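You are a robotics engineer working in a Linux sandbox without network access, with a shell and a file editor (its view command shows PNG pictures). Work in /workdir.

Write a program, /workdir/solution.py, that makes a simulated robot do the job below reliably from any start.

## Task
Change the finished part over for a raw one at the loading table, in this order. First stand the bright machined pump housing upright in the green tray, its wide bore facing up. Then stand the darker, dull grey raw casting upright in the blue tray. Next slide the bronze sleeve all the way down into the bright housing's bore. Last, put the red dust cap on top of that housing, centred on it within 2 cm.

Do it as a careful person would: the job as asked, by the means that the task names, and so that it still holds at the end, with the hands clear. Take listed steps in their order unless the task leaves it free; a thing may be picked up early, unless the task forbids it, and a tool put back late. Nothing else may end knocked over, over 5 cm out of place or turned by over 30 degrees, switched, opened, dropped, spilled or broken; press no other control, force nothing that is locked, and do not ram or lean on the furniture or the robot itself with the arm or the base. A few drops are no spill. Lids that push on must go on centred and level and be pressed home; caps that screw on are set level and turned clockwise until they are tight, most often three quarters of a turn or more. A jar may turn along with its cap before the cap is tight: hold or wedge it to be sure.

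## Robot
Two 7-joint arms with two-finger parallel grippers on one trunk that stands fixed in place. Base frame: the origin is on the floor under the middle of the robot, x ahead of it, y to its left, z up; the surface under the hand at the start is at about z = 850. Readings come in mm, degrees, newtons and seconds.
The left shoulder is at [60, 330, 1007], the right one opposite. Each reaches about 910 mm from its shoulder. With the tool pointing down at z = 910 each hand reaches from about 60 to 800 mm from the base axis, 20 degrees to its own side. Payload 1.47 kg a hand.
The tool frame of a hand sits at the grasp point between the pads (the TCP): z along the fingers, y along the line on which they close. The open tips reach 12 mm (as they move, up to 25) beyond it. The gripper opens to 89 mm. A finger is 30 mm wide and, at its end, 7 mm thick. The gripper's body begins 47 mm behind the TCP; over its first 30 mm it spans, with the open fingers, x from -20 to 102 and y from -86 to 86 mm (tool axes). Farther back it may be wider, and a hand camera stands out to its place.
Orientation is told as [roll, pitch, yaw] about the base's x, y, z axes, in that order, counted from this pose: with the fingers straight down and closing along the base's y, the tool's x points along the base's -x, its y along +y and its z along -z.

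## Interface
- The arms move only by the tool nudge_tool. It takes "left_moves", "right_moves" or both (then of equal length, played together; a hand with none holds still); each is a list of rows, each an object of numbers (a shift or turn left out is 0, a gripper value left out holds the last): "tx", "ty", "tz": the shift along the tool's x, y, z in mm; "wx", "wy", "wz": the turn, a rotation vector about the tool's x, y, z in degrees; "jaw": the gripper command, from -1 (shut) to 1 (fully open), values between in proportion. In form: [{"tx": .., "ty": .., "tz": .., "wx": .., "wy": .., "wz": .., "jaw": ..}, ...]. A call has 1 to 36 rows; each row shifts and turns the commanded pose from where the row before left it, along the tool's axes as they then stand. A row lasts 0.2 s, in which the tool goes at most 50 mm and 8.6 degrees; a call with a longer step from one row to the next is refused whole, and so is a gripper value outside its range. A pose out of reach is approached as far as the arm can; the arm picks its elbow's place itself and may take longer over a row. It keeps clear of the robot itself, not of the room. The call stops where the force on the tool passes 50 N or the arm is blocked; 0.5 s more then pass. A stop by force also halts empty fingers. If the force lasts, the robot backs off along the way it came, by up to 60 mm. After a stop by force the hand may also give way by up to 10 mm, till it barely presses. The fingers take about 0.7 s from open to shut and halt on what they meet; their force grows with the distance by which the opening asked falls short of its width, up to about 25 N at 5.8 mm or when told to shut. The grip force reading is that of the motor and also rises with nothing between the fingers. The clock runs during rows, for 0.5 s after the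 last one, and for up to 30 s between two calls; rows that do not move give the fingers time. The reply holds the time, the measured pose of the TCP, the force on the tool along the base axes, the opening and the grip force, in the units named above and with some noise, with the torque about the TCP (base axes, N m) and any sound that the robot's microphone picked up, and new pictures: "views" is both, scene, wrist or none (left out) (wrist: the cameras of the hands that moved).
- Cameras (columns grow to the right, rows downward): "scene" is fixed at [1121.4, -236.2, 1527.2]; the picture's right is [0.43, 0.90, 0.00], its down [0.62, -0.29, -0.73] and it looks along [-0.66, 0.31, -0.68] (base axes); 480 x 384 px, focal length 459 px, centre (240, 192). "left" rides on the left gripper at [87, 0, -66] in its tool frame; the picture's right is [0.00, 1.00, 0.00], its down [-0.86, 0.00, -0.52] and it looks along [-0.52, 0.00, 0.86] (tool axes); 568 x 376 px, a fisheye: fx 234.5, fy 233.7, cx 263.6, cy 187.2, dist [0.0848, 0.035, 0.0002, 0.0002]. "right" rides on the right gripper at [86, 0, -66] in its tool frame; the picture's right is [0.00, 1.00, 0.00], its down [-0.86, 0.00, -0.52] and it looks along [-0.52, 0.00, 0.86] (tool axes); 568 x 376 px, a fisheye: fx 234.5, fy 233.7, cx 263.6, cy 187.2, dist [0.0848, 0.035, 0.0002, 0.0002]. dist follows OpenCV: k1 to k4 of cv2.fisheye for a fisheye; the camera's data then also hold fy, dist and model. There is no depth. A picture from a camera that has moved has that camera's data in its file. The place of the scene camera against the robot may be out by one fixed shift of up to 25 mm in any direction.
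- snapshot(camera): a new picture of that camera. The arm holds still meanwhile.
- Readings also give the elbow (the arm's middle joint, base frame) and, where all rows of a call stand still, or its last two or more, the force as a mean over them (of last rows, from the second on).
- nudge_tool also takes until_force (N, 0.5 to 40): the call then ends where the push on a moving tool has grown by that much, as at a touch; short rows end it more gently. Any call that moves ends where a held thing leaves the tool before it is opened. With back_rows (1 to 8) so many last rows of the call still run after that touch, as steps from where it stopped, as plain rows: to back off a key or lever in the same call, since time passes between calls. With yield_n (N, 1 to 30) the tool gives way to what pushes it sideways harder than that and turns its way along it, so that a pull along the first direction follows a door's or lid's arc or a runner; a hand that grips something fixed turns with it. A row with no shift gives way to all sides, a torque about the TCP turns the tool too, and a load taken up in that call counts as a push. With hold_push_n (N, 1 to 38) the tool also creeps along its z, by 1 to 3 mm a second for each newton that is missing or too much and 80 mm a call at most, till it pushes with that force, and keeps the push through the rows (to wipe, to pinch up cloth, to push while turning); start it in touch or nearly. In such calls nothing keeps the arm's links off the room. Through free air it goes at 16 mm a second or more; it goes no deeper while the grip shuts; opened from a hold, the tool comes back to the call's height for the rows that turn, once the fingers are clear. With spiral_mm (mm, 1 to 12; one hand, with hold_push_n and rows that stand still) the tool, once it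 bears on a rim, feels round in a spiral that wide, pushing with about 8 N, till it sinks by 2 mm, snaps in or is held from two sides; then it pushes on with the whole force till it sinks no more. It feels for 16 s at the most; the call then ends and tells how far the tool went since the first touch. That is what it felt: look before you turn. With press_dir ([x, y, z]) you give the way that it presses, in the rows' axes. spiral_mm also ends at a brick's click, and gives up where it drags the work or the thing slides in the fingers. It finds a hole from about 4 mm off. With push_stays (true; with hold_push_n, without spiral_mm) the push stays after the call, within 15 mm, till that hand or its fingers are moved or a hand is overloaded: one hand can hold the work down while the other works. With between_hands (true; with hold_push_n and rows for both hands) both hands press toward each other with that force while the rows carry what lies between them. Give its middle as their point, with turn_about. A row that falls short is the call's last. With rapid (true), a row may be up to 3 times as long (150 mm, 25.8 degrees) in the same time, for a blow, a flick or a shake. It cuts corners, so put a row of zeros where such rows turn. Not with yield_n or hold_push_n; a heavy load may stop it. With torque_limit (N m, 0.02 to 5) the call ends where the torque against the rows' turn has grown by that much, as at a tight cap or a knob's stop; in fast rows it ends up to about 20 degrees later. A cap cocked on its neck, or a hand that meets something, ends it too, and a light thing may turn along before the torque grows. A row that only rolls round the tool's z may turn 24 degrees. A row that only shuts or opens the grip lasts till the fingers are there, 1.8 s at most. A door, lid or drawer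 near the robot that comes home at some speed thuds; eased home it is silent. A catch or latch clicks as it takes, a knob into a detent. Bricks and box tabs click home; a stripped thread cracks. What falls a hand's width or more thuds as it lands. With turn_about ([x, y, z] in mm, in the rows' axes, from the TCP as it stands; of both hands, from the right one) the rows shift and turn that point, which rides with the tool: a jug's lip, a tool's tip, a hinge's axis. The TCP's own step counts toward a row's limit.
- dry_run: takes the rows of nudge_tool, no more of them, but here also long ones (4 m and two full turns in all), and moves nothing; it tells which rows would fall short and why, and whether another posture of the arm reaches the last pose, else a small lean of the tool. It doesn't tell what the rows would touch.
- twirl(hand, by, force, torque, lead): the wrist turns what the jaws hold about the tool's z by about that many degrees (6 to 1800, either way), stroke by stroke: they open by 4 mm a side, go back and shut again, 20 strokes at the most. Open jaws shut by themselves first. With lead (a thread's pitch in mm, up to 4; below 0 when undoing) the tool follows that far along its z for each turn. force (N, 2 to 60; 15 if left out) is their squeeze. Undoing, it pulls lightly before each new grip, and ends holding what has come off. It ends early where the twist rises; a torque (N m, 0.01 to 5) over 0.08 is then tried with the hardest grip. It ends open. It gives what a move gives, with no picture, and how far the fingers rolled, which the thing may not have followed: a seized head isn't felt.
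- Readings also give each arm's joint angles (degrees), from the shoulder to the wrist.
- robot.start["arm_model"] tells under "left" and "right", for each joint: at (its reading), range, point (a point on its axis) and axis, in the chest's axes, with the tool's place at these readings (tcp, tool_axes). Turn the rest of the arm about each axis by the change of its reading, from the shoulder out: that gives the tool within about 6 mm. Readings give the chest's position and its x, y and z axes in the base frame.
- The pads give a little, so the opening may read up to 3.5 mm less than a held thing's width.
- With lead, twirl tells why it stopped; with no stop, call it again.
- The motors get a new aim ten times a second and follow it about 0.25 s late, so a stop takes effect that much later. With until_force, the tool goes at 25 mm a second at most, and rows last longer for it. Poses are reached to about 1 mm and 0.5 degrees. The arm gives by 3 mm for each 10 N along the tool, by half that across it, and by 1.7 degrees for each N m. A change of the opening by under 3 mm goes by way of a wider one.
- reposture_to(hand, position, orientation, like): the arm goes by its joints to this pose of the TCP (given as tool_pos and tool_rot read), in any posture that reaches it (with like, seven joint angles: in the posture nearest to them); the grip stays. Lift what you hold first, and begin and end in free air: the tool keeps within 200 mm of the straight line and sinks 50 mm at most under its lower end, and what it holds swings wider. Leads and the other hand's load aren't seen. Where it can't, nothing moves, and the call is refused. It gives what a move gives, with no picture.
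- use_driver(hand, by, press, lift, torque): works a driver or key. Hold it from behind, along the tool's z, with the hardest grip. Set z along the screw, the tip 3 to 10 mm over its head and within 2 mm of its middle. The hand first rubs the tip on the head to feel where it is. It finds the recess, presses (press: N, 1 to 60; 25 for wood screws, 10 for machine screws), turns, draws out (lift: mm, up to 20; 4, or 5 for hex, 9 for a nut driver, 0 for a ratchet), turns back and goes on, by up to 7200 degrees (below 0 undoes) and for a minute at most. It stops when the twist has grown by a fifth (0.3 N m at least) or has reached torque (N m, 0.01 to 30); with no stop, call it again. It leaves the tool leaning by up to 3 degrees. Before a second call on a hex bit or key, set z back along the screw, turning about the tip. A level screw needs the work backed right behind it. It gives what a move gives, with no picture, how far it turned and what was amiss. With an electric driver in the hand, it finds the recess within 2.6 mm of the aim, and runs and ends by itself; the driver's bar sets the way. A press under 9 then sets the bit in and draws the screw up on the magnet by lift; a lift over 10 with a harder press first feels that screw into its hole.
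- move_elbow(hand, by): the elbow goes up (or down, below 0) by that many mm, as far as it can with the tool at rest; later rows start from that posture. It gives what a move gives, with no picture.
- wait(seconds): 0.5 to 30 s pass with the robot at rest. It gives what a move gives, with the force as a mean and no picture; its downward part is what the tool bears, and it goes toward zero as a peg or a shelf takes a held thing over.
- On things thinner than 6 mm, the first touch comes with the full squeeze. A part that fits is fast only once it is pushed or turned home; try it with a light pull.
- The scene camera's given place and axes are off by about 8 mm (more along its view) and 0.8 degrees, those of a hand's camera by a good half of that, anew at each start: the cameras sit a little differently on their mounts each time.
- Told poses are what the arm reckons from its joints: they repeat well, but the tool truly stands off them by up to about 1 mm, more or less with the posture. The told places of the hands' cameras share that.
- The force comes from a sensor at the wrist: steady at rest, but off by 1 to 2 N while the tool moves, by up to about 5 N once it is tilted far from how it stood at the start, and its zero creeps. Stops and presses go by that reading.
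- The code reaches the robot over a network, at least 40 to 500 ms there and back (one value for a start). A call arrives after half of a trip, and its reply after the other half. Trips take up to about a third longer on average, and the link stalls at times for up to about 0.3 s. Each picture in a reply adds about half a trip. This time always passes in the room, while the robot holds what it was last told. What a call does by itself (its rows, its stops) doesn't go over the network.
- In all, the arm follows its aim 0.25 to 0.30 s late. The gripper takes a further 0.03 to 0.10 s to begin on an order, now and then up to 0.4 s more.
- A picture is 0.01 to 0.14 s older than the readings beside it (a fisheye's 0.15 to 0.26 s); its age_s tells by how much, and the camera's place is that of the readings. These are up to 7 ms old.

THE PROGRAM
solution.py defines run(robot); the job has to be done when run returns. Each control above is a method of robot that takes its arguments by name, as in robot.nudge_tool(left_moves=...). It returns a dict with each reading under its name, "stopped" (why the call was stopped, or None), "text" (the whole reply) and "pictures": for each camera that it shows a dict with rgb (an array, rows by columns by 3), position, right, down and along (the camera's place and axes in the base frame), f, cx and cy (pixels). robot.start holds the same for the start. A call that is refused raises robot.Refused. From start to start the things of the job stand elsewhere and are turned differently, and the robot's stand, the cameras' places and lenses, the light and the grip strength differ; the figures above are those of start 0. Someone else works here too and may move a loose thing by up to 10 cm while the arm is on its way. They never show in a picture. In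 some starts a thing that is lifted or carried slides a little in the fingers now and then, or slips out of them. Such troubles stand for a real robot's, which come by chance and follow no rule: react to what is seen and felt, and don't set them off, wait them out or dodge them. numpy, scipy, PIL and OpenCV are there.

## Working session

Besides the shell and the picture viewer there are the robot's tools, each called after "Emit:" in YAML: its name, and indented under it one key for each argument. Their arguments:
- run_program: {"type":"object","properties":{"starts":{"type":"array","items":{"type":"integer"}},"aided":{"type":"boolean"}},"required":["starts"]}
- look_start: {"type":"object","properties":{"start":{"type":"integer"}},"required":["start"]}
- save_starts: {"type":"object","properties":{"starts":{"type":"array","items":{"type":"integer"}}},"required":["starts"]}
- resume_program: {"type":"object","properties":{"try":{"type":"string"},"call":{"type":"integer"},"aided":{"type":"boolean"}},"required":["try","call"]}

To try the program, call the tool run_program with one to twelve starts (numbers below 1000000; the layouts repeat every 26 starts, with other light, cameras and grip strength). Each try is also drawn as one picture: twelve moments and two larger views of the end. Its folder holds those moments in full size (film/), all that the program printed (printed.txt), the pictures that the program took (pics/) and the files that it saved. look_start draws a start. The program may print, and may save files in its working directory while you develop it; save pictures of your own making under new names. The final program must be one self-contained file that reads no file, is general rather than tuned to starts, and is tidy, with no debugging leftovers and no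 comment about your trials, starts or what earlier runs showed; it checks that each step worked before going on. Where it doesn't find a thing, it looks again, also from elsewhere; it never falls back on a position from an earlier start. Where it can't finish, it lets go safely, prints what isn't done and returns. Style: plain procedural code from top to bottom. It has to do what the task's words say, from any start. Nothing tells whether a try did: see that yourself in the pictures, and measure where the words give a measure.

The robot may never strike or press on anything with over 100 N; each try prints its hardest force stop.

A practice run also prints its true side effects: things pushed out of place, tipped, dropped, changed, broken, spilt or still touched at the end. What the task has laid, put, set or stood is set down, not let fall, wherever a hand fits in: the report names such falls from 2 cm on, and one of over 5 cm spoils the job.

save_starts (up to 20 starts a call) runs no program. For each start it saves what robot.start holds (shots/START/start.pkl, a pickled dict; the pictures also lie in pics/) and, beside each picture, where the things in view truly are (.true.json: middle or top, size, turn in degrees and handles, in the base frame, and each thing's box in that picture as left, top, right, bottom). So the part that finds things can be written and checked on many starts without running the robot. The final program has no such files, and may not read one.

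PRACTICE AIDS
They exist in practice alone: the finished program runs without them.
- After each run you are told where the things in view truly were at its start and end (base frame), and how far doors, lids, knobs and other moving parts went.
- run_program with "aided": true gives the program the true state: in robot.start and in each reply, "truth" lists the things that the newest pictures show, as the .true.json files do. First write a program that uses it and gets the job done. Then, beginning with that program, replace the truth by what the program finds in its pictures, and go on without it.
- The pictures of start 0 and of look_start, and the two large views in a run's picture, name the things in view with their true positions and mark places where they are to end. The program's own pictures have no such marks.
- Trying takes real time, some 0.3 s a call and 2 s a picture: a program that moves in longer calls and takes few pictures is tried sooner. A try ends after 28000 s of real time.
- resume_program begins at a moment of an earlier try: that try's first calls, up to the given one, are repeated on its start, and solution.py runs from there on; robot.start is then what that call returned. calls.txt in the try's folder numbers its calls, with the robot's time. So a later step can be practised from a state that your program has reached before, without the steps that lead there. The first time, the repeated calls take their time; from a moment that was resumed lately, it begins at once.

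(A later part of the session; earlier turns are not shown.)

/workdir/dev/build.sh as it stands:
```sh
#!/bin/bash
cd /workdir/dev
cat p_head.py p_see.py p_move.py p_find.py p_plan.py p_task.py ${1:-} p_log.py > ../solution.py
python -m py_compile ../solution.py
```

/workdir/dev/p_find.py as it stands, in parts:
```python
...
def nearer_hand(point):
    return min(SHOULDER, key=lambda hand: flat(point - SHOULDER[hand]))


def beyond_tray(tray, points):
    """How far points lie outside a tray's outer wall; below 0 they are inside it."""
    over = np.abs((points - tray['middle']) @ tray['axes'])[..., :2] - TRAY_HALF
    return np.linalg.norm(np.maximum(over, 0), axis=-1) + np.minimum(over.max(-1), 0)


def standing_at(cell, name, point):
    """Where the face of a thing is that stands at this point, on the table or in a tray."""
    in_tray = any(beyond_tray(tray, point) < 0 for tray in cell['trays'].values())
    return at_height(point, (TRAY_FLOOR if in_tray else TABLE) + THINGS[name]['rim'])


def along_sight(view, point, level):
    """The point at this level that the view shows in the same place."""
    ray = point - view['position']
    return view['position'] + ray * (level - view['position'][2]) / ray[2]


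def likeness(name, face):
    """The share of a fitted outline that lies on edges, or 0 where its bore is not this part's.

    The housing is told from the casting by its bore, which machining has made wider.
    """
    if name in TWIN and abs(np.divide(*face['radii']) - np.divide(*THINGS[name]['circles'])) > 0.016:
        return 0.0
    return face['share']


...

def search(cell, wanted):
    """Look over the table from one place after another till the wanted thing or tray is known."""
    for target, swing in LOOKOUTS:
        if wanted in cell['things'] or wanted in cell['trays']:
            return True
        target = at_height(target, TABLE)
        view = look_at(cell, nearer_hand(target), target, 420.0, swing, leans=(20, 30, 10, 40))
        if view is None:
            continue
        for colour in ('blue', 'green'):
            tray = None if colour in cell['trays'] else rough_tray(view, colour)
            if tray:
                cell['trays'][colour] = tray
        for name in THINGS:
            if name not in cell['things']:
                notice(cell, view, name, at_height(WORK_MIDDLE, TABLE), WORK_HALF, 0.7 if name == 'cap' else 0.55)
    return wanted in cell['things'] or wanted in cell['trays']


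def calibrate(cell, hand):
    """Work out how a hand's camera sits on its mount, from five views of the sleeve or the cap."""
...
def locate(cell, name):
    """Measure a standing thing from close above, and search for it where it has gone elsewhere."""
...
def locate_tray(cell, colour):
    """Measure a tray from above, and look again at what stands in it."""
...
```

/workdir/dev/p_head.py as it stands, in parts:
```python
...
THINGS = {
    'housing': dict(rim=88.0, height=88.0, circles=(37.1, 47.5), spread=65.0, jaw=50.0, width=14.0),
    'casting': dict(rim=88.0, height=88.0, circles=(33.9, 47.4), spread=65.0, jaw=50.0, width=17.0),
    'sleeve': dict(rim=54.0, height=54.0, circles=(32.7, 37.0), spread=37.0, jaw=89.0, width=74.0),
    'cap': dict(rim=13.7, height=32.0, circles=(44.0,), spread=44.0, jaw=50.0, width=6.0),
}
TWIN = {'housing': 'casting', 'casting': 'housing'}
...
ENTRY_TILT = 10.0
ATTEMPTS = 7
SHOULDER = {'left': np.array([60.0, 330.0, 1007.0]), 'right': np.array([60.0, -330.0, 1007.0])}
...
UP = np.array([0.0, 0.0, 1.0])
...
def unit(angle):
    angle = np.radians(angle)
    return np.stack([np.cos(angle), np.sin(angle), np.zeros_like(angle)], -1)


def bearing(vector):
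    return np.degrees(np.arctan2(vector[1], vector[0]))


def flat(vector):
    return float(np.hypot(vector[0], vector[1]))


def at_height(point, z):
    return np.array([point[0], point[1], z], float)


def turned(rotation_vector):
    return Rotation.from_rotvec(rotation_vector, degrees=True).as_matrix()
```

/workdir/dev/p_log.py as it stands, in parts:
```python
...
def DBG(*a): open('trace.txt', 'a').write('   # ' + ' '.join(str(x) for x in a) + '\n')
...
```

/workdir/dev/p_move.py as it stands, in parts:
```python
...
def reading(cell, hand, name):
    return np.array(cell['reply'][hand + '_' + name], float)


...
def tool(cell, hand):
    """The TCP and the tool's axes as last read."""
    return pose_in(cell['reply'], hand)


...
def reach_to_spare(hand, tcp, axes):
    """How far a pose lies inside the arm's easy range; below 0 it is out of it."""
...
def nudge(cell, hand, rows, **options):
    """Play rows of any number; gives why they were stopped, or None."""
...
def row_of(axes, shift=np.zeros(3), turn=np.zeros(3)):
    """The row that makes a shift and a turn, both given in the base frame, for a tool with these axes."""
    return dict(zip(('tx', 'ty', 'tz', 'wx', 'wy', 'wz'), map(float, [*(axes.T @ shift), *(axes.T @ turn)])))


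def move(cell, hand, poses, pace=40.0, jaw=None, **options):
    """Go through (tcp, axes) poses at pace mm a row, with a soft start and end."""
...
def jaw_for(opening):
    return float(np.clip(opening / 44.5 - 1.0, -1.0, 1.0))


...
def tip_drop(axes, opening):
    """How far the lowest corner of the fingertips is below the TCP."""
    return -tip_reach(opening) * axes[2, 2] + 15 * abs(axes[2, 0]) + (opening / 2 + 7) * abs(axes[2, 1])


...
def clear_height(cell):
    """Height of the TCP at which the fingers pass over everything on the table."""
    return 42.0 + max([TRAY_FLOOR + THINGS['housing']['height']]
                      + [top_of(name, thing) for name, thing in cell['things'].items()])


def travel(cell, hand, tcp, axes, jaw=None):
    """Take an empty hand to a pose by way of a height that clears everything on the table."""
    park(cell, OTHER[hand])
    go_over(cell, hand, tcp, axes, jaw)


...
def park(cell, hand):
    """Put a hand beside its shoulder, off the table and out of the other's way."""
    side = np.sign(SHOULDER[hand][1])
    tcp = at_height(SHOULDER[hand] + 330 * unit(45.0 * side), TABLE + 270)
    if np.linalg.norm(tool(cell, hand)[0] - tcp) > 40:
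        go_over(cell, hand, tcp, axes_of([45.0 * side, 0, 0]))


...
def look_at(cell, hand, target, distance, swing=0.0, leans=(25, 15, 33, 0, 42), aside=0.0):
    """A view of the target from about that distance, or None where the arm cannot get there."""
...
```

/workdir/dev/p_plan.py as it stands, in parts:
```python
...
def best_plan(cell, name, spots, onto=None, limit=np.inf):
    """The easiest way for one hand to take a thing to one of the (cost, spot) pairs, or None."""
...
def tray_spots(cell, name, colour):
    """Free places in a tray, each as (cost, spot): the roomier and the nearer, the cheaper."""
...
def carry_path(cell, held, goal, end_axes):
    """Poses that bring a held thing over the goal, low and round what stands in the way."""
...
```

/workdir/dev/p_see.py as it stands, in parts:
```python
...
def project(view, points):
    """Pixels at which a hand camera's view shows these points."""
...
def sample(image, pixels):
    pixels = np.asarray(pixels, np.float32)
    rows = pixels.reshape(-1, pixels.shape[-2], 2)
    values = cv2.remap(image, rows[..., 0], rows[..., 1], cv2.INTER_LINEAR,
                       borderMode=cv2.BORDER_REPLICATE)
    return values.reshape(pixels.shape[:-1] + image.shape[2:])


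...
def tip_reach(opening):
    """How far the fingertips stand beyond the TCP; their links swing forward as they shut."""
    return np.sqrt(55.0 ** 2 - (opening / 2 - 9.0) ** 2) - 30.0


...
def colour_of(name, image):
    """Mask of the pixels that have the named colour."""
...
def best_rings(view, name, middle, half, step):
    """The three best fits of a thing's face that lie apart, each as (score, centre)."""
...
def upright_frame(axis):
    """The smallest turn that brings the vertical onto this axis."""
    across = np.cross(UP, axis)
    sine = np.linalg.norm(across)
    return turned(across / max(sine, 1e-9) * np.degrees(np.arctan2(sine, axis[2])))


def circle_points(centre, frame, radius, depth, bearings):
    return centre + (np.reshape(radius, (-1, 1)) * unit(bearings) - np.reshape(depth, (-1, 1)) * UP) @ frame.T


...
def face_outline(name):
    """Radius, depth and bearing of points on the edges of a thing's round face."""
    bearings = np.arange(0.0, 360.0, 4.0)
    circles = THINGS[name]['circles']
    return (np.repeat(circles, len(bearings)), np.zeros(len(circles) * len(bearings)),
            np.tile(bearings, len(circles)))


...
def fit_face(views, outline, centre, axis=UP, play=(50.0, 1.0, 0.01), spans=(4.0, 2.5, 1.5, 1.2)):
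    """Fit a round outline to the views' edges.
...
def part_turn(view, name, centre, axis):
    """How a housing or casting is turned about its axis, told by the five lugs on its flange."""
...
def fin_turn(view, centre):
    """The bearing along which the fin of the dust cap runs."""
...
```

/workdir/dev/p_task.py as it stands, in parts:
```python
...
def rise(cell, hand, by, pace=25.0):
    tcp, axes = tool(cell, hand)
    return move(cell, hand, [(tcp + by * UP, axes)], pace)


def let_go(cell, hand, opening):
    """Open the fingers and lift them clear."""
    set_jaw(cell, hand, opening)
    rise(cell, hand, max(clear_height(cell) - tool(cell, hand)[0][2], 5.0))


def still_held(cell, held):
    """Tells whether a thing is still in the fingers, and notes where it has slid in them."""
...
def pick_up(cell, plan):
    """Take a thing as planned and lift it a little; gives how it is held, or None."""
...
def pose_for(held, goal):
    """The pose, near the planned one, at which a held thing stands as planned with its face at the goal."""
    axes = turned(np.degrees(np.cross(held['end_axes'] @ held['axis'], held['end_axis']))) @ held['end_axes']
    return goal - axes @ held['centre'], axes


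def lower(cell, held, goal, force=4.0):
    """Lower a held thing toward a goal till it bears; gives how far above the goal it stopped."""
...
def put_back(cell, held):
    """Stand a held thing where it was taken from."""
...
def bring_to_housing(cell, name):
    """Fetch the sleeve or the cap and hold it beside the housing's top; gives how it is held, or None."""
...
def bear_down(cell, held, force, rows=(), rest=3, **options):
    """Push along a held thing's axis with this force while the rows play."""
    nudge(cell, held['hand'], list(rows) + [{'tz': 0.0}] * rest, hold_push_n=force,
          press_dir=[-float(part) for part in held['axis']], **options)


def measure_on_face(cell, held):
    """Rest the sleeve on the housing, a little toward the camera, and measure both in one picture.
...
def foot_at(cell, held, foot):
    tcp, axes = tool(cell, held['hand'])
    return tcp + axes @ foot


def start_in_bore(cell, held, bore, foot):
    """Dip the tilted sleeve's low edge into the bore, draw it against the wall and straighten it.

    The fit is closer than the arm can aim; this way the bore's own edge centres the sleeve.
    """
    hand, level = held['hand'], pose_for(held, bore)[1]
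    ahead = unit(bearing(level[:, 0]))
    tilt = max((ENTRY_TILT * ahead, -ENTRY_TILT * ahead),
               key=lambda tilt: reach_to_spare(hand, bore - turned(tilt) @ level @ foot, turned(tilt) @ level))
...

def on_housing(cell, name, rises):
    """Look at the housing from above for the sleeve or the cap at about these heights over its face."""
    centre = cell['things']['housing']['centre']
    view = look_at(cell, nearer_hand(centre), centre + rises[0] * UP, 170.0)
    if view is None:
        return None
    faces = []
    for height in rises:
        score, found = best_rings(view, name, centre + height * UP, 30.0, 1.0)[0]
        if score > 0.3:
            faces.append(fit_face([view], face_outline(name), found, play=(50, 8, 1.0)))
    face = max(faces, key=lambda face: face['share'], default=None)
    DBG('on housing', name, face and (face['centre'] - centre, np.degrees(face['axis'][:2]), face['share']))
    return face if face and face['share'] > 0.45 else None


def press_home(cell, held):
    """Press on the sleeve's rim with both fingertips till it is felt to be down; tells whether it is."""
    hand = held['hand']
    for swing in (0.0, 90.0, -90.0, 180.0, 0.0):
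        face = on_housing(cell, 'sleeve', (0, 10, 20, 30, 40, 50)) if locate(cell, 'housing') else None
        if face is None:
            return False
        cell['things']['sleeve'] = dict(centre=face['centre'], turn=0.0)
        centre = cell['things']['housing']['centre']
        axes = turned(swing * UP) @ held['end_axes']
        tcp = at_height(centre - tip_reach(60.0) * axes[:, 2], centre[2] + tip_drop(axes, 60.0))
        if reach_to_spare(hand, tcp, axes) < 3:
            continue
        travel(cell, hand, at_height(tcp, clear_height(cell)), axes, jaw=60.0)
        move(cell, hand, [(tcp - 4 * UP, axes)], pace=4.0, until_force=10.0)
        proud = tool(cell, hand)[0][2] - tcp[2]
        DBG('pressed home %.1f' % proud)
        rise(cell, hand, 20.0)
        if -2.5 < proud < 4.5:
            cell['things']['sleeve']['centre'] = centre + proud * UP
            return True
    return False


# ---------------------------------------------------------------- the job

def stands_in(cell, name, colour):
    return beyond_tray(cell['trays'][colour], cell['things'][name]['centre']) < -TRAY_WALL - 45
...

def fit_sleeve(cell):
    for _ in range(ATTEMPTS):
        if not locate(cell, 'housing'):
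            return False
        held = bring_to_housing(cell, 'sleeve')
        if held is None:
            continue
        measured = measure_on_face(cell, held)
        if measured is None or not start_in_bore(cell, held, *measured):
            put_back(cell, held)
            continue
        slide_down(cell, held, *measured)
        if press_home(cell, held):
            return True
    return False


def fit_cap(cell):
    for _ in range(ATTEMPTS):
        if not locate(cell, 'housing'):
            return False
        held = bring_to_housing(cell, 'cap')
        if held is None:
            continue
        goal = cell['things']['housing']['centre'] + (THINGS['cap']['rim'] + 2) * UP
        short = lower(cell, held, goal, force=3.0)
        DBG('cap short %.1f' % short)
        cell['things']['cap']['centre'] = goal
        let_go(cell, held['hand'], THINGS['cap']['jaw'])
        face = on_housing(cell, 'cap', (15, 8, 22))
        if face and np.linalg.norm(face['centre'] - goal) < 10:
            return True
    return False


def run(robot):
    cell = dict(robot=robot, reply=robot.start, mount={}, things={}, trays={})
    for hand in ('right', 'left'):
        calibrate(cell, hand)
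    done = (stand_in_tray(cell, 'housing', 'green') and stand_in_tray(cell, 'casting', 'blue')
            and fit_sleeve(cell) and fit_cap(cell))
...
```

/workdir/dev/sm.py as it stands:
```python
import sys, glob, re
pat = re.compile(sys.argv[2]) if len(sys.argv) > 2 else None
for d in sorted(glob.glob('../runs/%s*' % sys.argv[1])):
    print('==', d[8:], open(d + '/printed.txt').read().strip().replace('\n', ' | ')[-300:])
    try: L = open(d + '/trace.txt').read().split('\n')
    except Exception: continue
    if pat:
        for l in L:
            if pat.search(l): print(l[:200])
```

```bash
cd /workdir/dev && cp -r /workdir/dev /workdir/dev_bak1 && python - <<'E'
import re
def sub(f, a, b):
    s = open(f).read(); assert s.count(a) == 1, (f, a[:40], s.count(a)); open(f, 'w').write(s.replace(a, b))
def cut(f, a, b, new):
    s = open(f).read(); i = s.index(a); j = s.index(b, i) if b else len(s); open(f, 'w').write(s[:i] + new + s[j:])

cut('p_find.py', 'def likeness', 'def search', '''def bore_share(name, face):
    """The share of a fitted outline that lies on edges, or 0 where its bore is not this part's."""
    return face['share'] * (abs(np.divide(*face['radii']) - np.divide(*THINGS[name]['circles'])) < 0.016)


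def shows_thing(view, name, face):
    """Tells whether a fitted face is this thing's.

    The housing is told from the casting by its bore, which machining has made wider, or by the
    sleeve in it.
    """
    if name not in TWIN:
        return face['share'] > 0.45
    mouth = circle_points(face['centre'], upright_frame(face['axis']), 34.8, 0.0, np.arange(0.0, 360.0, 10.0))
    if colour_of('sleeve', sample(view['image'], project(view, mouth))).mean() > 0.4:
        return name == 'housing' and face['share'] > 0.45
    twin = fit_face([view], face_outline(TWIN[name]), face['centre'], face['axis'])
    return bore_share(name, face) > max(0.45, bore_share(TWIN[name], twin))


def notice(cell, view, name, near, half, least=0.5):
    """Note where a thing stands upright within half of a point; tells whether the view shows it."""
    for score, centre in best_rings(view, name, standing_at(cell, name, near), half, 2.0 if half > 40 else 1.0):
        if score < least:
            break
        face = fit_face([view], face_outline(name), along_sight(view, centre, standing_at(cell, name, centre)[2]))
        centre = standing_at(cell, name, face['centre'])
        DBG('notice', name, 'score %.2f share %.2f' % (score, face['share']), face['centre'], face['radii'])
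        if abs(face['centre'][2] - centre[2]) < 12 and shows_thing(view, name, face):
            cell['things'][name] = dict(centre=centre, turn=turn_of(view, name, face))
            return True
    return False


''')
s = open('p_see.py').read() + '''

def turn_of(view, name, face):
    if name in TWIN:
        return part_turn(view, name, face['centre'], face['axis'])
    return fin_turn(view, face['centre']) if name == 'cap' else 0.0
'''
open('p_see.py', 'w').write(s)

cut('p_task.py', 'def start_in_bore', 'def on_housing', '''def dip_into_bore(cell, held, bore, foot):
    """Dip the tilted sleeve's low edge into the bore, draw it against the wall and straighten it.

    The fit is closer than the arm can aim; this way the bore's own edge centres the sleeve.
    Gives the force with which that edge pushed it while it was tilted.
    """
    hand, level = held['hand'], pose_for(held, bore)[1]
    ahead = unit(bearing(level[:, 0]))
    tilt = max((ENTRY_TILT * ahead, -ENTRY_TILT * ahead),
               key=lambda tilt: reach_to_spare(hand, bore - turned(tilt) @ level @ foot, turned(tilt) @ level))
    axes, low = turned(tilt) @ level, np.cross(tilt, UP) / ENTRY_TILT
    dipped = bore - axes @ foot - 3.0 * low + UP
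    rise(cell, hand, 9.0, pace=3.0)
    move(cell, hand, [(dipped + 9 * UP, axes)], pace=3.0)
    nudge(cell, hand, [{'tz': 0.0}] * 3)
    free = reading(cell, hand, 'contact_force')
    move(cell, hand, [(dipped, axes)], pace=3.0)
    DBG('dip', (foot_at(cell, held, foot) - bore) @ np.array([ahead, low, UP]).T)
    bear_down(cell, held, 2.5, [{'tz': 0.0}] * 3 + [row_of(axes, 0.95 * low)] * 4)
    push = reading(cell, hand, 'contact_force') - free
    DBG('wall', (foot_at(cell, held, foot) - bore) @ np.array([ahead, low, UP]).T, 'F', push @ np.array([ahead, low, UP]).T)
    bear_down(cell, held, 4.0, [row_of(axes, turn=-tilt / 10)] * 10, turn_about=[float(part) for part in foot])
    bear_down(cell, held, 5.0)
    DBG('straight', (foot_at(cell, held, foot) - bore) @ np.array([ahead, low, UP]).T, 'F', (reading(cell, hand, 'contact_force') - free) @ np.array([ahead, low, UP]).T)
    return push


def start_in_bore(cell, held):
    """Get the sleeve's foot into the bore; gives the bore's centre and the foot, or None."""
    ahead, correction = unit(bearing(held['end_axes'][:, 0])), np.zeros(3)
    for _ in range(4):
        measured = measure_on_face(cell, held)
        if measured is None:
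            return None
        bore, foot = measured
        push = dip_into_bore(cell, held, bore + correction, foot)
        if foot_at(cell, held, foot)[2] < bore[2] - 2.0:
            return measured
        correction += np.clip(0.25 * push @ ahead, -0.6, 0.6) * ahead
        rise(cell, held['hand'], 12.0, pace=3.0)
        if not still_held(cell, held):
            return None
    return None


def slide_down(cell, held, bore, foot):
    """Push the started sleeve on till the fingertips meet the housing, rocking it where it binds; then let go."""
    hand = held['hand']
    axes = tool(cell, hand)[1]
    ahead = unit(bearing(axes[:, 0]))
    rocks = [angle * axis for axis in (np.cross(UP, ahead), ahead) * 2 for angle in (1.5, -3.0, 1.5)]
    rock = np.zeros(3)
    for _ in range(len(rocks) + 4):
        before = tool(cell, hand)[0][2]
        bear_down(cell, held, 8.0, [row_of(axes, turn=rock / 3)] * 3, rest=5, turn_about=[float(part) for part in foot])
        tcp = tool(cell, hand)[0]
        DBG('slid', rock, foot_at(cell, held, foot) - bore, 'F', reading(cell, hand, 'contact_force'))
        binds = before - tcp[2] < 2.5
        if tcp[2] - tip_drop(axes, THINGS['sleeve']['width']) < bore[2] + 4 or (binds and not rocks):
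            break
        rock = rocks.pop(0) if binds else np.zeros(3)
    cell['things']['sleeve']['centre'] = foot_at(cell, held, foot) + 54 * UP
    nudge(cell, hand, [row_of(axes, 3.0 * UP)])
    let_go(cell, hand, THINGS['sleeve']['jaw'])


''')
cut('p_task.py', 'def press_home', '# ---------------------------------------------------------------- the job', '''def press_home(cell, held):
    """Press on the sleeve's rim with both fingertips till it is felt to be down; tells whether it is."""
    hand = held['hand']
    for swing in (0.0, 90.0, -90.0, 180.0, 0.0):
        face = on_housing(cell, 'sleeve', (0, 10, 20, 30, 40, 50))
        if face is None and locate(cell, 'housing'):
            face = on_housing(cell, 'sleeve', (0, 10, 20))
        if face is None:
            return False
        cell['things']['sleeve'] = dict(centre=face['centre'], turn=0.0)
        centre = at_height(face['centre'], cell['things']['housing']['centre'][2])
        axes = turned(swing * UP) @ held['end_axes']
        tcp = at_height(centre - tip_reach(60.0) * axes[:, 2], centre[2] + tip_drop(axes, 60.0))
        if reach_to_spare(hand, tcp, axes) < 3:
            continue
        travel(cell, hand, at_height(tcp, clear_height(cell)), axes, jaw=60.0)
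        move(cell, hand, [(tcp - 4 * UP, axes)], pace=4.0, until_force=10.0)
        proud = tool(cell, hand)[0][2] - tcp[2]
        DBG('pressed home %.1f' % proud)
        rise(cell, hand, 20.0)
        if -2.5 < proud < 4.5:
            cell['things']['sleeve']['centre'] = centre + proud * UP
            return True
    return False


''')
cut('p_task.py', 'def fit_sleeve', None, '''def fit_sleeve(cell):
    """Slide the sleeve all the way down into the housing's bore."""
    for _ in range(ATTEMPTS):
        if not locate(cell, 'housing'):
            return False
        held = bring_to_housing(cell, 'sleeve')
        if held is None:
            continue
        started = start_in_bore(cell, held)
        if started is None:
            put_back(cell, held)
            continue
        slide_down(cell, held, *started)
        if press_home(cell, held):
            return True
    return False


def fit_cap(cell):
    """Set the cap on the middle of the housing."""
    for _ in range(ATTEMPTS):
        if not locate(cell, 'housing'):
            return False
        held = bring_to_housing(cell, 'cap')
        if held is None:
            continue
        goal = cell['things']['housing']['centre'] + (THINGS['cap']['rim'] + 2) * UP
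        short = lower(cell, held, goal, force=3.0)
        DBG('cap short %.1f' % short)
        if short < -8:
            put_back(cell, held)
            continue
        cell['things']['cap']['centre'] = goal
        let_go(cell, held['hand'], THINGS['cap']['jaw'])
        face = on_housing(cell, 'cap', (15, 8, 22))
        if face and np.linalg.norm(face['centre'] - goal) < 10:
            return True
    return False


def run(robot):
    cell = dict(robot=robot, reply=robot.start, mount={}, things={}, trays={})
    steps = [('the housing in the green tray', stand_in_tray, ('housing', 'green')),
             ('the casting in the blue tray', stand_in_tray, ('casting', 'blue')),
             ('the sleeve in the bore', fit_sleeve, ()),
             ('the cap on the housing', fit_cap, ())]
    for hand in ('right', 'left'):
        calibrate(cell, hand)
    while steps and steps[0][1](cell, *steps[0][2]):
        steps.pop(0)
    for hand in SHOULDER:
        park(cell, hand)
    print('Not done: ' + '; '.join(step[0] for step in steps) if steps else 'Done.')
''')
E
./build.sh && echo ok
```

```text
ok
```

Emit:
run_program:
  starts: [11,19,10,16,8,21,22,23,24,25]
  aided: true

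```text
start 11: the program ran to its end; ended at 286 s after 131 calls; force stops 0; side effects: none; picture: runs/021_start11/film.png
truly, at the start (base frame, mm): machined pump housing middle [544.0, -2.0, 898.0], turned -90.0 degrees; green parts tray top [630.0, 294.0, 854.0], turned -90.0 degrees; raw casting middle [557.0, 363.0, 898.0], turned -90.0 degrees; blue parts tray top [587.0, -41.0, 854.0], turned -90.0 degrees; bronze sleeve middle [362.0, -117.0, 877.0], turned -11.0 degrees; dust cap middle [394.0, 245.0, 866.0], turned 158.0 degrees; sponge middle [430.0, 450.0, 866.0]; parts tray middle [630.0, 294.0, 867.0], turned -90.0 degrees; parts tray middle [587.0, -41.0, 867.0], turned -90.0 degrees; left table drawer middle [482.0, 240.0, 726.0], slid to 0.0 (shut 0.0, open 320.0); chip brush middle [450.0, 600.0, 859.0], turned -90.0 degrees
truly, at the end (base frame, mm): machined pump housing middle [675.0, 241.0, 898.0], turned -76.0 degrees; green parts tray top [630.0, 294.0, 854.0], turned -90.0 degrees; raw casting middle [556.0, -76.0, 898.0], turned -91.0 degrees; blue parts tray top [587.0, -41.0, 854.0], turned -90.0 degrees; bronze sleeve middle [677.0, 243.0, 917.0], turned -7.0 degrees; No 1 housing's bore top [677.0, 243.0, 888.0], turned -82.0 degrees; dust cap middle [677.0, 243.0, 960.0], turned 169.0 degrees; chip brush middle [450.0, 600.0, 859.0], turned -90.0 degrees; sponge middle [430.0, 450.0, 866.0]; tool holder middle [380.0, -855.0, 937.0], turned -90.0 degrees; tool holder rack middle [485.0, -855.0, 881.0], turned 0.0 degrees; pin gauge middle [665.0, -570.0, 893.0], turned -90.0 degrees; pin gauge middle [665.0, -538.0, 893.0], turned -90.0 degrees; pin gauge middle [665.0, -506.0, 893.0], turned -90.0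 degrees; pin gauge middle [665.0, -474.0, 893.0], turned -90.0 degrees
truly, parts that move: left table drawer slides from 0 (shut) to 320 (open) mm: 0 at the start, 0 to 0 on the way, 0 at the end; right table drawer slides from 0 (shut) to 320 (open) mm: 0 at the start, 0 to 0 on the way, 0 at the end
Done.

start 19: the program ran to its end; ended at 301 s after 135 calls; force stops 0; side effects: none; picture: runs/021_start19/film.png
truly, at the start (base frame, mm): machined pump housing middle [544.0, -157.0, 898.0], turned -90.0 degrees; green parts tray top [630.0, 139.0, 854.0], turned -90.0 degrees; raw casting middle [557.0, 208.0, 898.0], turned -90.0 degrees; blue parts tray top [587.0, -196.0, 854.0], turned -90.0 degrees; bronze sleeve middle [377.0, -192.0, 877.0], turned -113.0 degrees; dust cap middle [409.0, 105.0, 866.0], turned -40.0 degrees; parts tray middle [587.0, -196.0, 867.0], turned -90.0 degrees; parts tray middle [630.0, 139.0, 867.0], turned -90.0 degrees
truly, at the end (base frame, mm): machined pump housing middle [674.0, 86.0, 898.0], turned -121.0 degrees; green parts tray top [630.0, 139.0, 854.0], turned -90.0 degrees; raw casting middle [539.0, -145.0, 898.0], turned -45.0 degrees; blue parts tray top [587.0, -196.0, 854.0], turned -90.0 degrees; bronze sleeve middle [677.0, 86.0, 917.0], turned -113.0 degrees; No 1 housing's bore top [677.0, 86.0, 888.0], turned -127.0 degrees; dust cap middle [677.0, 85.0, 960.0], turned -38.0 degrees; chip brush middle [450.0, 550.0, 859.0], turned -90.0 degrees; sponge middle [430.0, 400.0, 866.0]; pin gauge middle [665.0, -597.0, 893.0], turned -90.0 degrees; pin gauge middle [665.0, -629.0, 893.0], turned -90.0 degrees; hex key middle [650.0, -471.0, 852.0], turned -78.0 degrees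; pin gauge middle [665.0, -661.0, 893.0], turned -90.0 degrees; right table drawer middle [482.0, -460.0, 726.0], slid to 0.0 (shut 0.0, open 320.0)
truly, parts that move: right table drawer slides from 0 (shut) to 320 (open) mm: 0 at the start, 0 to 0 on the way, 0 at the end; left table drawer slides from 0 (shut) to 320 (open) mm: 0 at the start, 0 to 0 on the way, 0 at the end
Done.

start 10: the program ran to its end; ended at 373 s after 140 calls; force stops 0; side effects: none; picture: runs/021_start10/film.png
truly, at the start (base frame, mm): machined pump housing middle [494.0, -65.0, 898.0], turned -90.0 degrees; green parts tray top [580.0, 231.0, 854.0], turned -90.0 degrees; raw casting middle [507.0, 300.0, 898.0], turned -90.0 degrees; blue parts tray top [537.0, -104.0, 854.0], turned -90.0 degrees; bronze sleeve middle [320.0, -63.0, 877.0], turned 105.0 degrees; No 1 housing's bore top [497.0, -64.0, 888.0], turned -96.0 degrees; dust cap middle [330.0, 162.0, 866.0], turned 169.0 degrees; sponge middle [380.0, 400.0, 866.0]; parts tray middle [580.0, 231.0, 867.0], turned -90.0 degrees; parts tray middle [537.0, -104.0, 867.0], turned -90.0 degrees; left table drawer middle [432.0, 190.0, 726.0], slid to 0.0 (shut 0.0, open 320.0); chip brush middle [400.0, 550.0, 859.0], turned -90.0 degrees
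truly, at the end (base frame, mm): machined pump housing middle [627.0, 177.0, 898.0], turned -75.0 degrees; green parts tray top [580.0, 231.0, 854.0], turned -90.0 degrees; raw casting middle [552.0, -70.0, 898.0], turned -90.0 degrees; blue parts tray top [537.0, -104.0, 854.0], turned -90.0 degrees; bronze sleeve middle [629.0, 179.0, 917.0], turned 107.0 degrees; No 1 housing's bore top [629.0, 179.0, 888.0], turned -81.0 degrees; dust cap middle [629.0, 178.0, 960.0], turned 166.0 degrees; chip brush middle [400.0, 550.0, 859.0], turned -90.0 degrees; sponge middle [380.0, 400.0, 866.0]; pin gauge middle [615.0, -569.0, 893.0], turned -90.0 degrees; tool holder middle [330.0, -905.0, 937.0], turned -90.0 degrees; pin gauge middle [615.0, -537.0, 893.0], turned -90.0 degrees; pin gauge middle [615.0, -601.0, 893.0], turned -90.0 degrees; pin gauge middle [615.0, -505.0, 893.0], turned -90.0 degrees; pin gauge middle [615.0, -633.0, 893.0], turned -90.0 degrees; pin gauge block middle [615.0, -569.0, 865.0], turned -90.0 degrees
truly, parts that move: left table drawer slides from 0 (shut) to 320 (open) mm: 0 at the start, 0 to 0 on the way, 0 at the end
Done.

start 16: the program ran to its end; ended at 401 s after 166 calls; force stops 0; side effects: none; picture: runs/021_start16/film.png
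truly, at the start (base frame, mm): machined pump housing middle [705.0, -136.0, 898.0], turned -90.0 degrees; green parts tray top [791.0, 160.0, 854.0], turned -90.0 degrees; raw casting middle [718.0, 229.0, 898.0], turned -90.0 degrees; blue parts tray top [748.0, -175.0, 854.0], turned -90.0 degrees; bronze sleeve middle [472.0, 45.0, 877.0], turned -50.0 degrees; No 1 housing's bore top [708.0, -135.0, 888.0], turned -96.0 degrees; dust cap middle [522.0, 274.0, 866.0], turned -121.0 degrees; tool holder middle [380.0, -855.0, 937.0], turned -90.0 degrees; tool holder middle [520.0, -855.0, 945.0], turned -90.0 degrees; tool holder rack middle [485.0, -855.0, 881.0], turned 0.0 degrees; tool holder middle [590.0, -855.0, 949.0], turned -90.0 degrees; sponge middle [430.0, 450.0, 866.0]
truly, at the end (base frame, mm): machined pump housing middle [728.0, 88.0, 898.0], turned 15.0 degrees; green parts tray top [791.0, 160.0, 854.0], turned -90.0 degrees; raw casting middle [700.0, -226.0, 898.0], turned -167.0 degrees; blue parts tray top [748.0, -175.0, 854.0], turned -90.0 degrees; No 1 housing's bore top [726.0, 90.0, 888.0], turned 9.0 degrees; dust cap middle [726.0, 90.0, 960.0], turned 163.0 degrees; chip brush middle [450.0, 600.0, 859.0], turned -90.0 degrees; sponge middle [430.0, 450.0, 866.0]; tool holder middle [380.0, -855.0, 937.0], turned -90.0 degrees; tool holder rack middle [485.0, -855.0, 881.0], turned 0.0 degrees
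truly, parts that move: left table drawer slides from 0 (shut) to 320 (open) mm: 0 at the start, 0 to 0 on the way, 0 at the end
Done.

start 8: the program ran to its end; ended at 428 s after 179 calls; force stops 0; side effects: none; picture: runs/021_start8/film.png
truly, at the start (base frame, mm): machined pump housing middle [544.0, -169.0, 898.0], turned -90.0 degrees; green parts tray top [630.0, 127.0, 854.0], turned -90.0 degrees; raw casting middle [557.0, 196.0, 898.0], turned -90.0 degrees; bronze sleeve middle [379.0, -190.0, 877.0], turned -51.0 degrees; No 1 housing's bore top [547.0, -168.0, 888.0], turned -96.0 degrees; dust cap middle [376.0, 156.0, 866.0], turned -81.0 degrees; parts tray middle [587.0, -208.0, 867.0], turned -90.0 degrees; parts tray middle [630.0, 127.0, 867.0], turned -90.0 degrees; sponge middle [430.0, 350.0, 866.0]; left table drawer middle [482.0, 140.0, 726.0], slid to 0.0 (shut 0.0, open 320.0); hex key middle [650.0, -483.0, 852.0], turned -78.0 degrees
truly, at the end (base frame, mm): machined pump housing middle [567.0, 55.0, 898.0], turned -106.0 degrees; green parts tray top [630.0, 127.0, 854.0], turned -90.0 degrees; raw casting middle [539.0, -156.0, 898.0], turned -30.0 degrees; blue parts tray top [587.0, -208.0, 854.0], turned -90.0 degrees; bronze sleeve middle [570.0, 55.0, 917.0], turned -51.0 degrees; No 1 housing's bore top [570.0, 55.0, 888.0], turned -112.0 degrees; dust cap middle [571.0, 55.0, 960.0], turned -82.0 degrees; chip brush middle [450.0, 500.0, 859.0], turned -90.0 degrees; sponge middle [430.0, 350.0, 866.0]; pin gauge middle [665.0, -609.0, 893.0], turned -90.0 degrees; right table drawer middle [482.0, -510.0, 726.0], slid to 0.0 (shut 0.0, open 320.0); hex key middle [650.0, -483.0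, 852.0], turned -78.0 degrees
truly, parts that move: left table drawer slides from 0 (shut) to 320 (open) mm: 0 at the start, 0 to 0 on the way, 0 at the end; right table drawer slides from 0 (shut) to 320 (open) mm: 0 at the start, 0 to 0 on the way, 0 at the end
Done.

start 21: the program ran to its end; ended at 348 s after 141 calls; force stops 0; side effects: none; picture: runs/021_start21/film.png
truly, at the start (base frame, mm): machined pump housing middle [460.0, -236.0, 898.0], turned -90.0 degrees; green parts tray top [546.0, 60.0, 854.0], turned -90.0 degrees; raw casting middle [473.0, 129.0, 898.0], turned -90.0 degrees; blue parts tray top [503.0, -275.0, 854.0], turned -90.0 degrees; bronze sleeve middle [321.0, -191.0, 877.0], turned -90.0 degrees; dust cap middle [326.0, 162.0, 866.0], turned 47.0 degrees; parts tray middle [503.0, -275.0, 867.0], turned -90.0 degrees; parts tray middle [546.0, 60.0, 867.0], turned -90.0 degrees; sponge middle [380.0, 350.0, 866.0]
truly, at the end (base frame, mm): machined pump housing middle [591.0, 5.0, 898.0], turned -103.0 degrees; green parts tray top [546.0, 60.0, 854.0], turned -90.0 degrees; raw casting middle [470.0, -239.0, 898.0], turned -121.0 degrees; blue parts tray top [503.0, -275.0, 854.0], turned -90.0 degrees; bronze sleeve middle [594.0, 6.0, 917.0], turned -61.0 degrees; No 1 housing's bore top [594.0, 6.0, 888.0], turned -109.0 degrees; dust cap middle [594.0, 6.0, 960.0], turned 46.0 degrees; chip brush middle [400.0, 500.0, 859.0], turned -90.0 degrees; sponge middle [380.0, 350.0, 866.0]; hex key middle [566.0, -550.0, 852.0], turned -78.0 degrees; pin gauge middle [581.0, -676.0, 893.0], turned -90.0 degrees; pin gauge middle [581.0, -708.0, 893.0], turned -90.0 degrees; right table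 drawer middle [432.0, -510.0, 726.0], slid to 0.0 (shut 0.0, open 320.0); pin gauge block middle [581.0, -740.0, 865.0], turned -90.0 degrees; tool holder middle [330.0, -955.0, 937.0], turned -90.0 degrees; parts tray middle [503.0, -275.0, 867.0], turned -90.0 degrees
truly, parts that move: right table drawer slides from 0 (shut) to 320 (open) mm: 0 at the start, 0 to 0 on the way, 0 at the end; left table drawer slides from 0 (shut) to 320 (open) mm: 0 at the start, 0 to 0 on the way, 0 at the end
The housing did not get there: stopped in row 10 (right hand): the held thing left the tool; the commanded pose is now the measured one
Done.

start 22: the program ran to its end; ended at 314 s after 130 calls; force stops 0; side effects: none; picture: runs/021_start22/film.png
truly, at the start (base frame, mm): machined pump housing middle [594.0, -38.0, 898.0], turned -90.0 degrees; green parts tray top [680.0, 258.0, 854.0], turned -90.0 degrees; raw casting middle [607.0, 327.0, 898.0], turned -90.0 degrees; bronze sleeve middle [433.0, 37.0, 877.0], turned -13.0 degrees; dust cap middle [430.0, 258.0, 866.0], turned 112.0 degrees; sponge middle [480.0, 400.0, 866.0]; parts tray middle [637.0, -77.0, 867.0], turned -90.0 degrees
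truly, at the end (base frame, mm): machined pump housing middle [678.0, 204.0, 898.0], turned -77.0 degrees; green parts tray top [680.0, 258.0, 854.0], turned -90.0 degrees; raw casting middle [588.0, -26.0, 898.0], turned -90.0 degrees; blue parts tray top [637.0, -77.0, 854.0], turned -90.0 degrees; bronze sleeve middle [681.0, 205.0, 917.0], turned -14.0 degrees; No 1 housing's bore top [681.0, 205.0, 888.0], turned -83.0 degrees; dust cap middle [681.0, 206.0, 960.0], turned 112.0 degrees; chip brush middle [500.0, 550.0, 859.0], turned -90.0 degrees; sponge middle [480.0, 400.0, 866.0]; tool holder middle [430.0, -905.0, 937.0], turned -90.0 degrees
truly, parts that move: left table drawer slides from 0 (shut) to 320 (open) mm: 0 at the start, 0 to 0 on the way, 0 at the end
Done.

start 23: the program ran to its end; ended at 306 s after 137 calls; force stops 0; side effects: none; picture: runs/021_start23/film.png
truly, at the start (base frame, mm): machined pump housing middle [594.0, -189.0, 898.0], turned -90.0 degrees; green parts tray top [680.0, 107.0, 854.0], turned -90.0 degrees; raw casting middle [607.0, 176.0, 898.0], turned -90.0 degrees; blue parts tray top [637.0, -228.0, 854.0], turned -90.0 degrees; bronze sleeve middle [410.0, -244.0, 877.0], turned 2.0 degrees; No 1 housing's bore top [597.0, -188.0, 888.0], turned -96.0 degrees; dust cap middle [467.0, 186.0, 866.0], turned 93.0 degrees; tool holder middle [430.0, -855.0, 937.0], turned -90.0 degrees; tool holder middle [570.0, -855.0, 945.0], turned -90.0 degrees; tool holder rack middle [535.0, -855.0, 881.0], turned 0.0 degrees; tool holder middle [640.0, -855.0, 949.0], turned -90.0 degrees; parts tray middle [680.0, 107.0, 867.0], turned -90.0 degrees
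truly, at the end (base frame, mm): machined pump housing middle [615.0, 38.0, 898.0], turned -149.0 degrees; green parts tray top [680.0, 107.0, 854.0], turned -90.0 degrees; raw casting middle [576.0, -161.0, 898.0], turned -15.0 degrees; blue parts tray top [637.0, -228.0, 854.0], turned -90.0 degrees; bronze sleeve middle [617.0, 36.0, 917.0], turned 2.0 degrees; No 1 housing's bore top [617.0, 36.0, 888.0], turned -155.0 degrees; dust cap middle [618.0, 35.0, 960.0], turned 92.0 degrees; sponge middle [480.0, 450.0, 866.0]; chip brush middle [500.0, 600.0, 859.0], turned -90.0 degrees; tool holder middle [430.0, -855.0, 937.0], turned -90.0 degrees; tool holder middle [570.0, -855.0, 945.0], turned -90.0 degrees; tool holder rack middle [535.0, -855.0, 881.0], turned 0.0 degrees
truly, parts that move: right table drawer slides from 0 (shut) to 320 (open) mm: 0 at the start, 0 to 0 on the way, 0 at the end; left table drawer slides from 0 (shut) to 320 (open) mm: 0 at the start, 0 to 0 on the way, 0 at the end
Done.

start 24: the program ran to its end; ended at 327 s after 122 calls; force stops 0; side effects: none; picture: runs/021_start24/film.png
truly, at the start (base frame, mm): machined pump housing middle [494.0, -59.0, 898.0], turned -90.0 degrees; green parts tray top [580.0, 237.0, 854.0], turned -90.0 degrees; raw casting middle [507.0, 306.0, 898.0], turned -90.0 degrees; blue parts tray top [537.0, -98.0, 854.0], turned -90.0 degrees; bronze sleeve middle [316.0, -133.0, 877.0], turned 91.0 degrees; No 1 housing's bore top [497.0, -58.0, 888.0], turned -96.0 degrees; dust cap middle [327.0, 220.0, 866.0], turned 60.0 degrees; parts tray middle [537.0, -98.0, 867.0], turned -90.0 degrees; sponge middle [380.0, 400.0, 866.0]; parts tray middle [580.0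, 237.0, 867.0], turned -90.0 degrees
truly, at the end (base frame, mm): machined pump housing middle [627.0, 183.0, 898.0], turned -90.0 degrees; green parts tray top [580.0, 237.0, 854.0], turned -90.0 degrees; raw casting middle [552.0, -63.0, 898.0], turned -91.0 degrees; blue parts tray top [537.0, -98.0, 854.0], turned -90.0 degrees; bronze sleeve middle [629.0, 184.0, 917.0], turned 91.0 degrees; No 1 housing's bore top [629.0, 184.0, 888.0], turned -96.0 degrees; dust cap middle [630.0, 183.0, 960.0], turned 0.0 degrees; chip brush middle [400.0, 550.0, 859.0], turned -90.0 degrees; sponge middle [380.0, 400.0, 866.0]; pin gauge middle [615.0, -563.0, 893.0], turned -90.0 degrees; pin gauge middle [615.0, -595.0, 893.0], turned -90.0 degrees; pin gauge middle [615.0, -531.0, 893.0], turned -90.0 degrees; tool holder middle [330.0, -905.0, 937.0], turned -90.0 degrees; pin gauge middle [615.0, -627.0, 893.0], turned -90.0 degrees; pin gauge middle [615.0, -499.0, 893.0], turned -90.0 degrees; pin gauge block middle [615.0, -563.0, 865.0], turned -90.0 degrees
truly, parts that move: right table drawer slides from 0 (shut) to 320 (open) mm: 0 at the start, 0 to 0 on the way, 0 at the end; left table drawer slides from 0 (shut) to 320 (open) mm: 0 at the start, 0 to 0 on the way, 0 at the end
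Done.

start 25: the program ran to its end; ended at 387 s after 153 calls; force stops 0; side effects: none; picture: runs/021_start25/film.png
truly, at the start (base frame, mm): machined pump housing middle [637.0, -236.0, 898.0], turned -90.0 degrees; green parts tray top [723.0, 60.0, 854.0], turned -90.0 degrees; raw casting middle [650.0, 129.0, 898.0], turned -90.0 degrees; blue parts tray top [680.0, -275.0, 854.0], turned -90.0 degrees; bronze sleeve middle [419.0, -162.0, 877.0], turned 18.0 degrees; dust cap middle [462.0, -43.0, 866.0], turned 176.0 degrees; sponge middle [430.0, 350.0, 866.0]
truly, at the end (base frame, mm): machined pump housing middle [658.0, -10.0, 898.0], turned -165.0 degrees; green parts tray top [723.0, 60.0, 854.0], turned -90.0 degrees; raw casting middle [647.0, -241.0, 898.0], turned -92.0 degrees; blue parts tray top [680.0, -275.0, 854.0], turned -90.0 degrees; bronze sleeve middle [660.0, -12.0, 917.0], turned 18.0 degrees; No 1 housing's bore top [660.0, -12.0, 888.0], turned -171.0 degrees; dust cap middle [660.0, -12.0, 960.0], turned -156.0 degrees; chip brush middle [450.0, 500.0, 859.0], turned -90.0 degrees; sponge middle [430.0, 350.0, 866.0]; right table drawer middle [482.0, -510.0, 726.0], slid to 0.0 (shut 0.0, open 320.0)
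truly, parts that move: right table drawer slides from 0 (shut) to 320 (open) mm: 0 at the start, 0 to 0 on the way, 0 at the end; left table drawer slides from 0 (shut) to 320 (open) mm: 0 at the start, 0 to 0 on the way, 0 at the end
Done.
```

```bash
cd /workdir/dev && python sm.py 021 'straight|# slid|pressed home|regrip|cap short' | cut -c1-100 | sed 's/   # //' | awk '/^==/{printf "\n"} {printf "%s | ", $0}' | sed -E 's/ +/ /g; s/F \[[^]]*\]//g'
```

```text
== 021_start10 Done. | straight [ -0.2 0.1 -14.7]  | slid [0. 0. 0.] [ 0.1 -0.1 -25.4]  | pressed home 2.3 | cap short -0.3 | 
== 021_start11 Done. | straight [-0.4 -0. -4.9]  | slid [0. 0. 0.] [-0.4 -0. -4.9]  | slid [ 0. 1.5 -0. ] [-1.2 0.2 -5.2]  | slid [-0. -3. 0.] [ -0.4 -0.1 -18.3]  | slid [0. 0. 0.] [ 0.2 0. -25.7]  | pressed home 2.3 | cap short -0.2 | 
== 021_start16 Done. | straight [-0.3 0.2 -3.9]  | slid [0. 0. 0.] [-0. -0.1 -7.3]  | slid [0. 0. 0.] [ -0.8 0.4 -18.5]  | slid [0. 0. 0.] [ -0.8 0.1 -27.1]  | pressed home 0.4 | cap short -1.1 | 
== 021_start19 Done. | straight [ 0.1 -0.6 -0.2]  | straight [-0.7 0.2 -7.9]  | slid [0. 0. 0.] [ 0.2 0.2 -21.6]  | slid [0. 0. 0.] [ 0.5 -0. -26.8]  | pressed home 1.4 | cap short -0.7 | 
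== 021_start21 The housing did not get there: stopped in row 10 (right hand): the held thing left th | straight [ 0.1 0.2 -11. ]  | slid [0. 0. 0.] [ -0.3 0.2 -25.2]  | pressed home 1.9 | cap short 0.4 | 
== 021_start22 Done. | straight [ 0.3 0.3 -6.2]  | slid [0. 0. 0.] [ 0.4 -0.6 -11. ]  | slid [0. 0. 0.] [ 0.4 -0.6 -15. ]  | slid [0. 0. 0.] [ 0.5 -0.5 -18.5]  | slid [0. 0. 0.] [ -1. 0.1 -28.2]  | slid [0. 0. 0.] [ -0.5 0.2 -35.3]  | pressed home 2.3 | cap short 2.1 | 
== 021_start23 Done. | regrip | straight [ -0.4 0.8 -12.9]  | slid [0. 0. 0.] [ -0.6 -0.3 -29.9]  | pressed home 1.9 | cap short 0.1 | 
== 021_start24 Done. | straight [ 0.3 0.3 -13.2]  | slid [0. 0. 0.] [ 0.2 -0.3 -25. ]  | pressed home 3.2 | cap short 1.5 | 
== 021_start25 Done. | straight [-0.9 0.5 -2.5]  | slid [0. 0. 0.] [ 0.1 -0.2 -7.9]  | slid [0. 0. 0.] [ -0.7 -0.7 -16.8]  | slid [0. 0. 0.] [ -0.4 -0.5 -26.5]  | pressed home 1.4 | cap short 0.1 | 
== 021_start8 Done. | straight [ 0.5 -0.5 -0.1]  | straight [ 0.5 0.4 -4.7]  | slid [0. 0. 0.] [ -0.9 -0.3 -14.7]  | slid [0. 0. 0.] [ -0.7 -0.4 -26.1]  | pressed home 1.7 | cap short 0.1 | 
```

```bash
cd /workdir/dev && cat > final.sh <<'E'
#!/bin/bash
cd /workdir/dev
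cat p_head.py p_see.py p_move.py p_find.py p_plan.py p_task.py | grep -v -E '^\s*DBG(IMG)?\(' > ../solution.py
python -m py_compile ../solution.py && wc -l ../solution.py
E
chmod +x final.sh
cat > x_drop.py <<'E'

def drop_on_the_way(cell, name, plan, rng, goal=None):
    held = pick_up(cell, plan)
    if held is None: return None
    hand = held['hand']
    poses = carry_path(cell, held, plan['goal'] if goal is None else goal, plan['end_axes'])
    cs = np.array([p + a @ held['centre'] for p, a in poses])
    d = np.min([np.abs(beyond_tray(t, cs) + 4) for t in cell['trays'].values()], axis=0)
    ok = (d < (50 if name in TWIN else 34)) & (d > (6 if name in TWIN else 2))
    if name not in TWIN: ok[-3:] = True
    ok[:2] = False
    k = rng.choice(np.flatnonzero(ok))
    # play the path, opening a little near pose k
    rows = []
    real = cell['robot']
    class Cap:
        def nudge_tool(self, **kw): rows.extend(kw[hand + '_moves']); return cell['reply']
    keep = cell['reply']; cell['reply'] = dict(keep, stopped=None); cell['robot'] = Cap()
    move(cell, hand, poses[:min(k + 2, len(poses))], pace=22.0)
    cell['robot'] = real
    rows[max(len(rows) - 3, 0)]['jaw'] = jaw_for(min(THINGS[name]['width'] + 8, 89))
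    nudge(cell, hand, rows + [{'tz': 0.0}] * 3)
    DBG('dropped', name, cs[k], 'd', d[k])
    let_go(cell, hand, THINGS[name]['jaw'])
    c = at_height(cs[k], 895.)
    h = nearer_hand(c)
    look_at(cell, h, c, 300.)
    for swing, leans, aside in ((0, (0, 10, 20, 30), 0), (0, (25, 33, 42), 170), (0, (25, 33, 42), -170), (135, (-20, -10, 0), 0), (-135, (-20, -10, 0), 0)):
        look_at(cell, h, c, 230. if not aside else 170., swing, leans, aside)
    t = [t for t in cell['reply'].get('truth', []) if t['name'] == {'housing': 'machined pump housing', 'casting': 'raw casting', 'sleeve': 'bronze sleeve', 'cap': 'dust cap'}[name]]
    print(name, 'd %.0f k %d' % (d[k], k), [(x['tilt'], x['foot_top_z'], round(flat(np.array(x['centre']) - c))) for x in t])
    if t: cell['things'][name]['centre'] = standing_at(cell, name, np.array(t[0]['centre']))
    _pk.dump(dict(cell, robot=None, reply=None, near=c, n=cell['robot'].n), open('cell_%s.pkl' % name, 'wb'))

def run(robot):
    cell = dict(robot=robot, reply=robot.start, mount={}, things={}, trays={})
    rng = np.random.default_rng(int(abs(robot.start['left_tool_pos'][0]) * 10))
    for hand in ('right', 'left'): calibrate(cell, hand)
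    locate_tray(cell, 'green'); locate_tray(cell, 'blue')
    for name in ('housing', 'sleeve', 'cap', 'casting'):
        if not locate(cell, name): continue
        if name in TWIN:
            plan = best_plan(cell, name, tray_spots(cell, name, 'green' if name == 'housing' else 'blue'))
            if plan: drop_on_the_way(cell, name, plan, rng)
        else:
            plan = best_plan(cell, name, [(0.0, cell['things']['casting']['centre'] + THINGS[name]['rim'] * UP)], 'casting')
            if plan: drop_on_the_way(cell, name, plan, rng, plan['spot'] - 70 * unit(bearing(plan['end_axes'][:, 0])))
E
./build.sh x_drop.py
```

```text
(no output)
```

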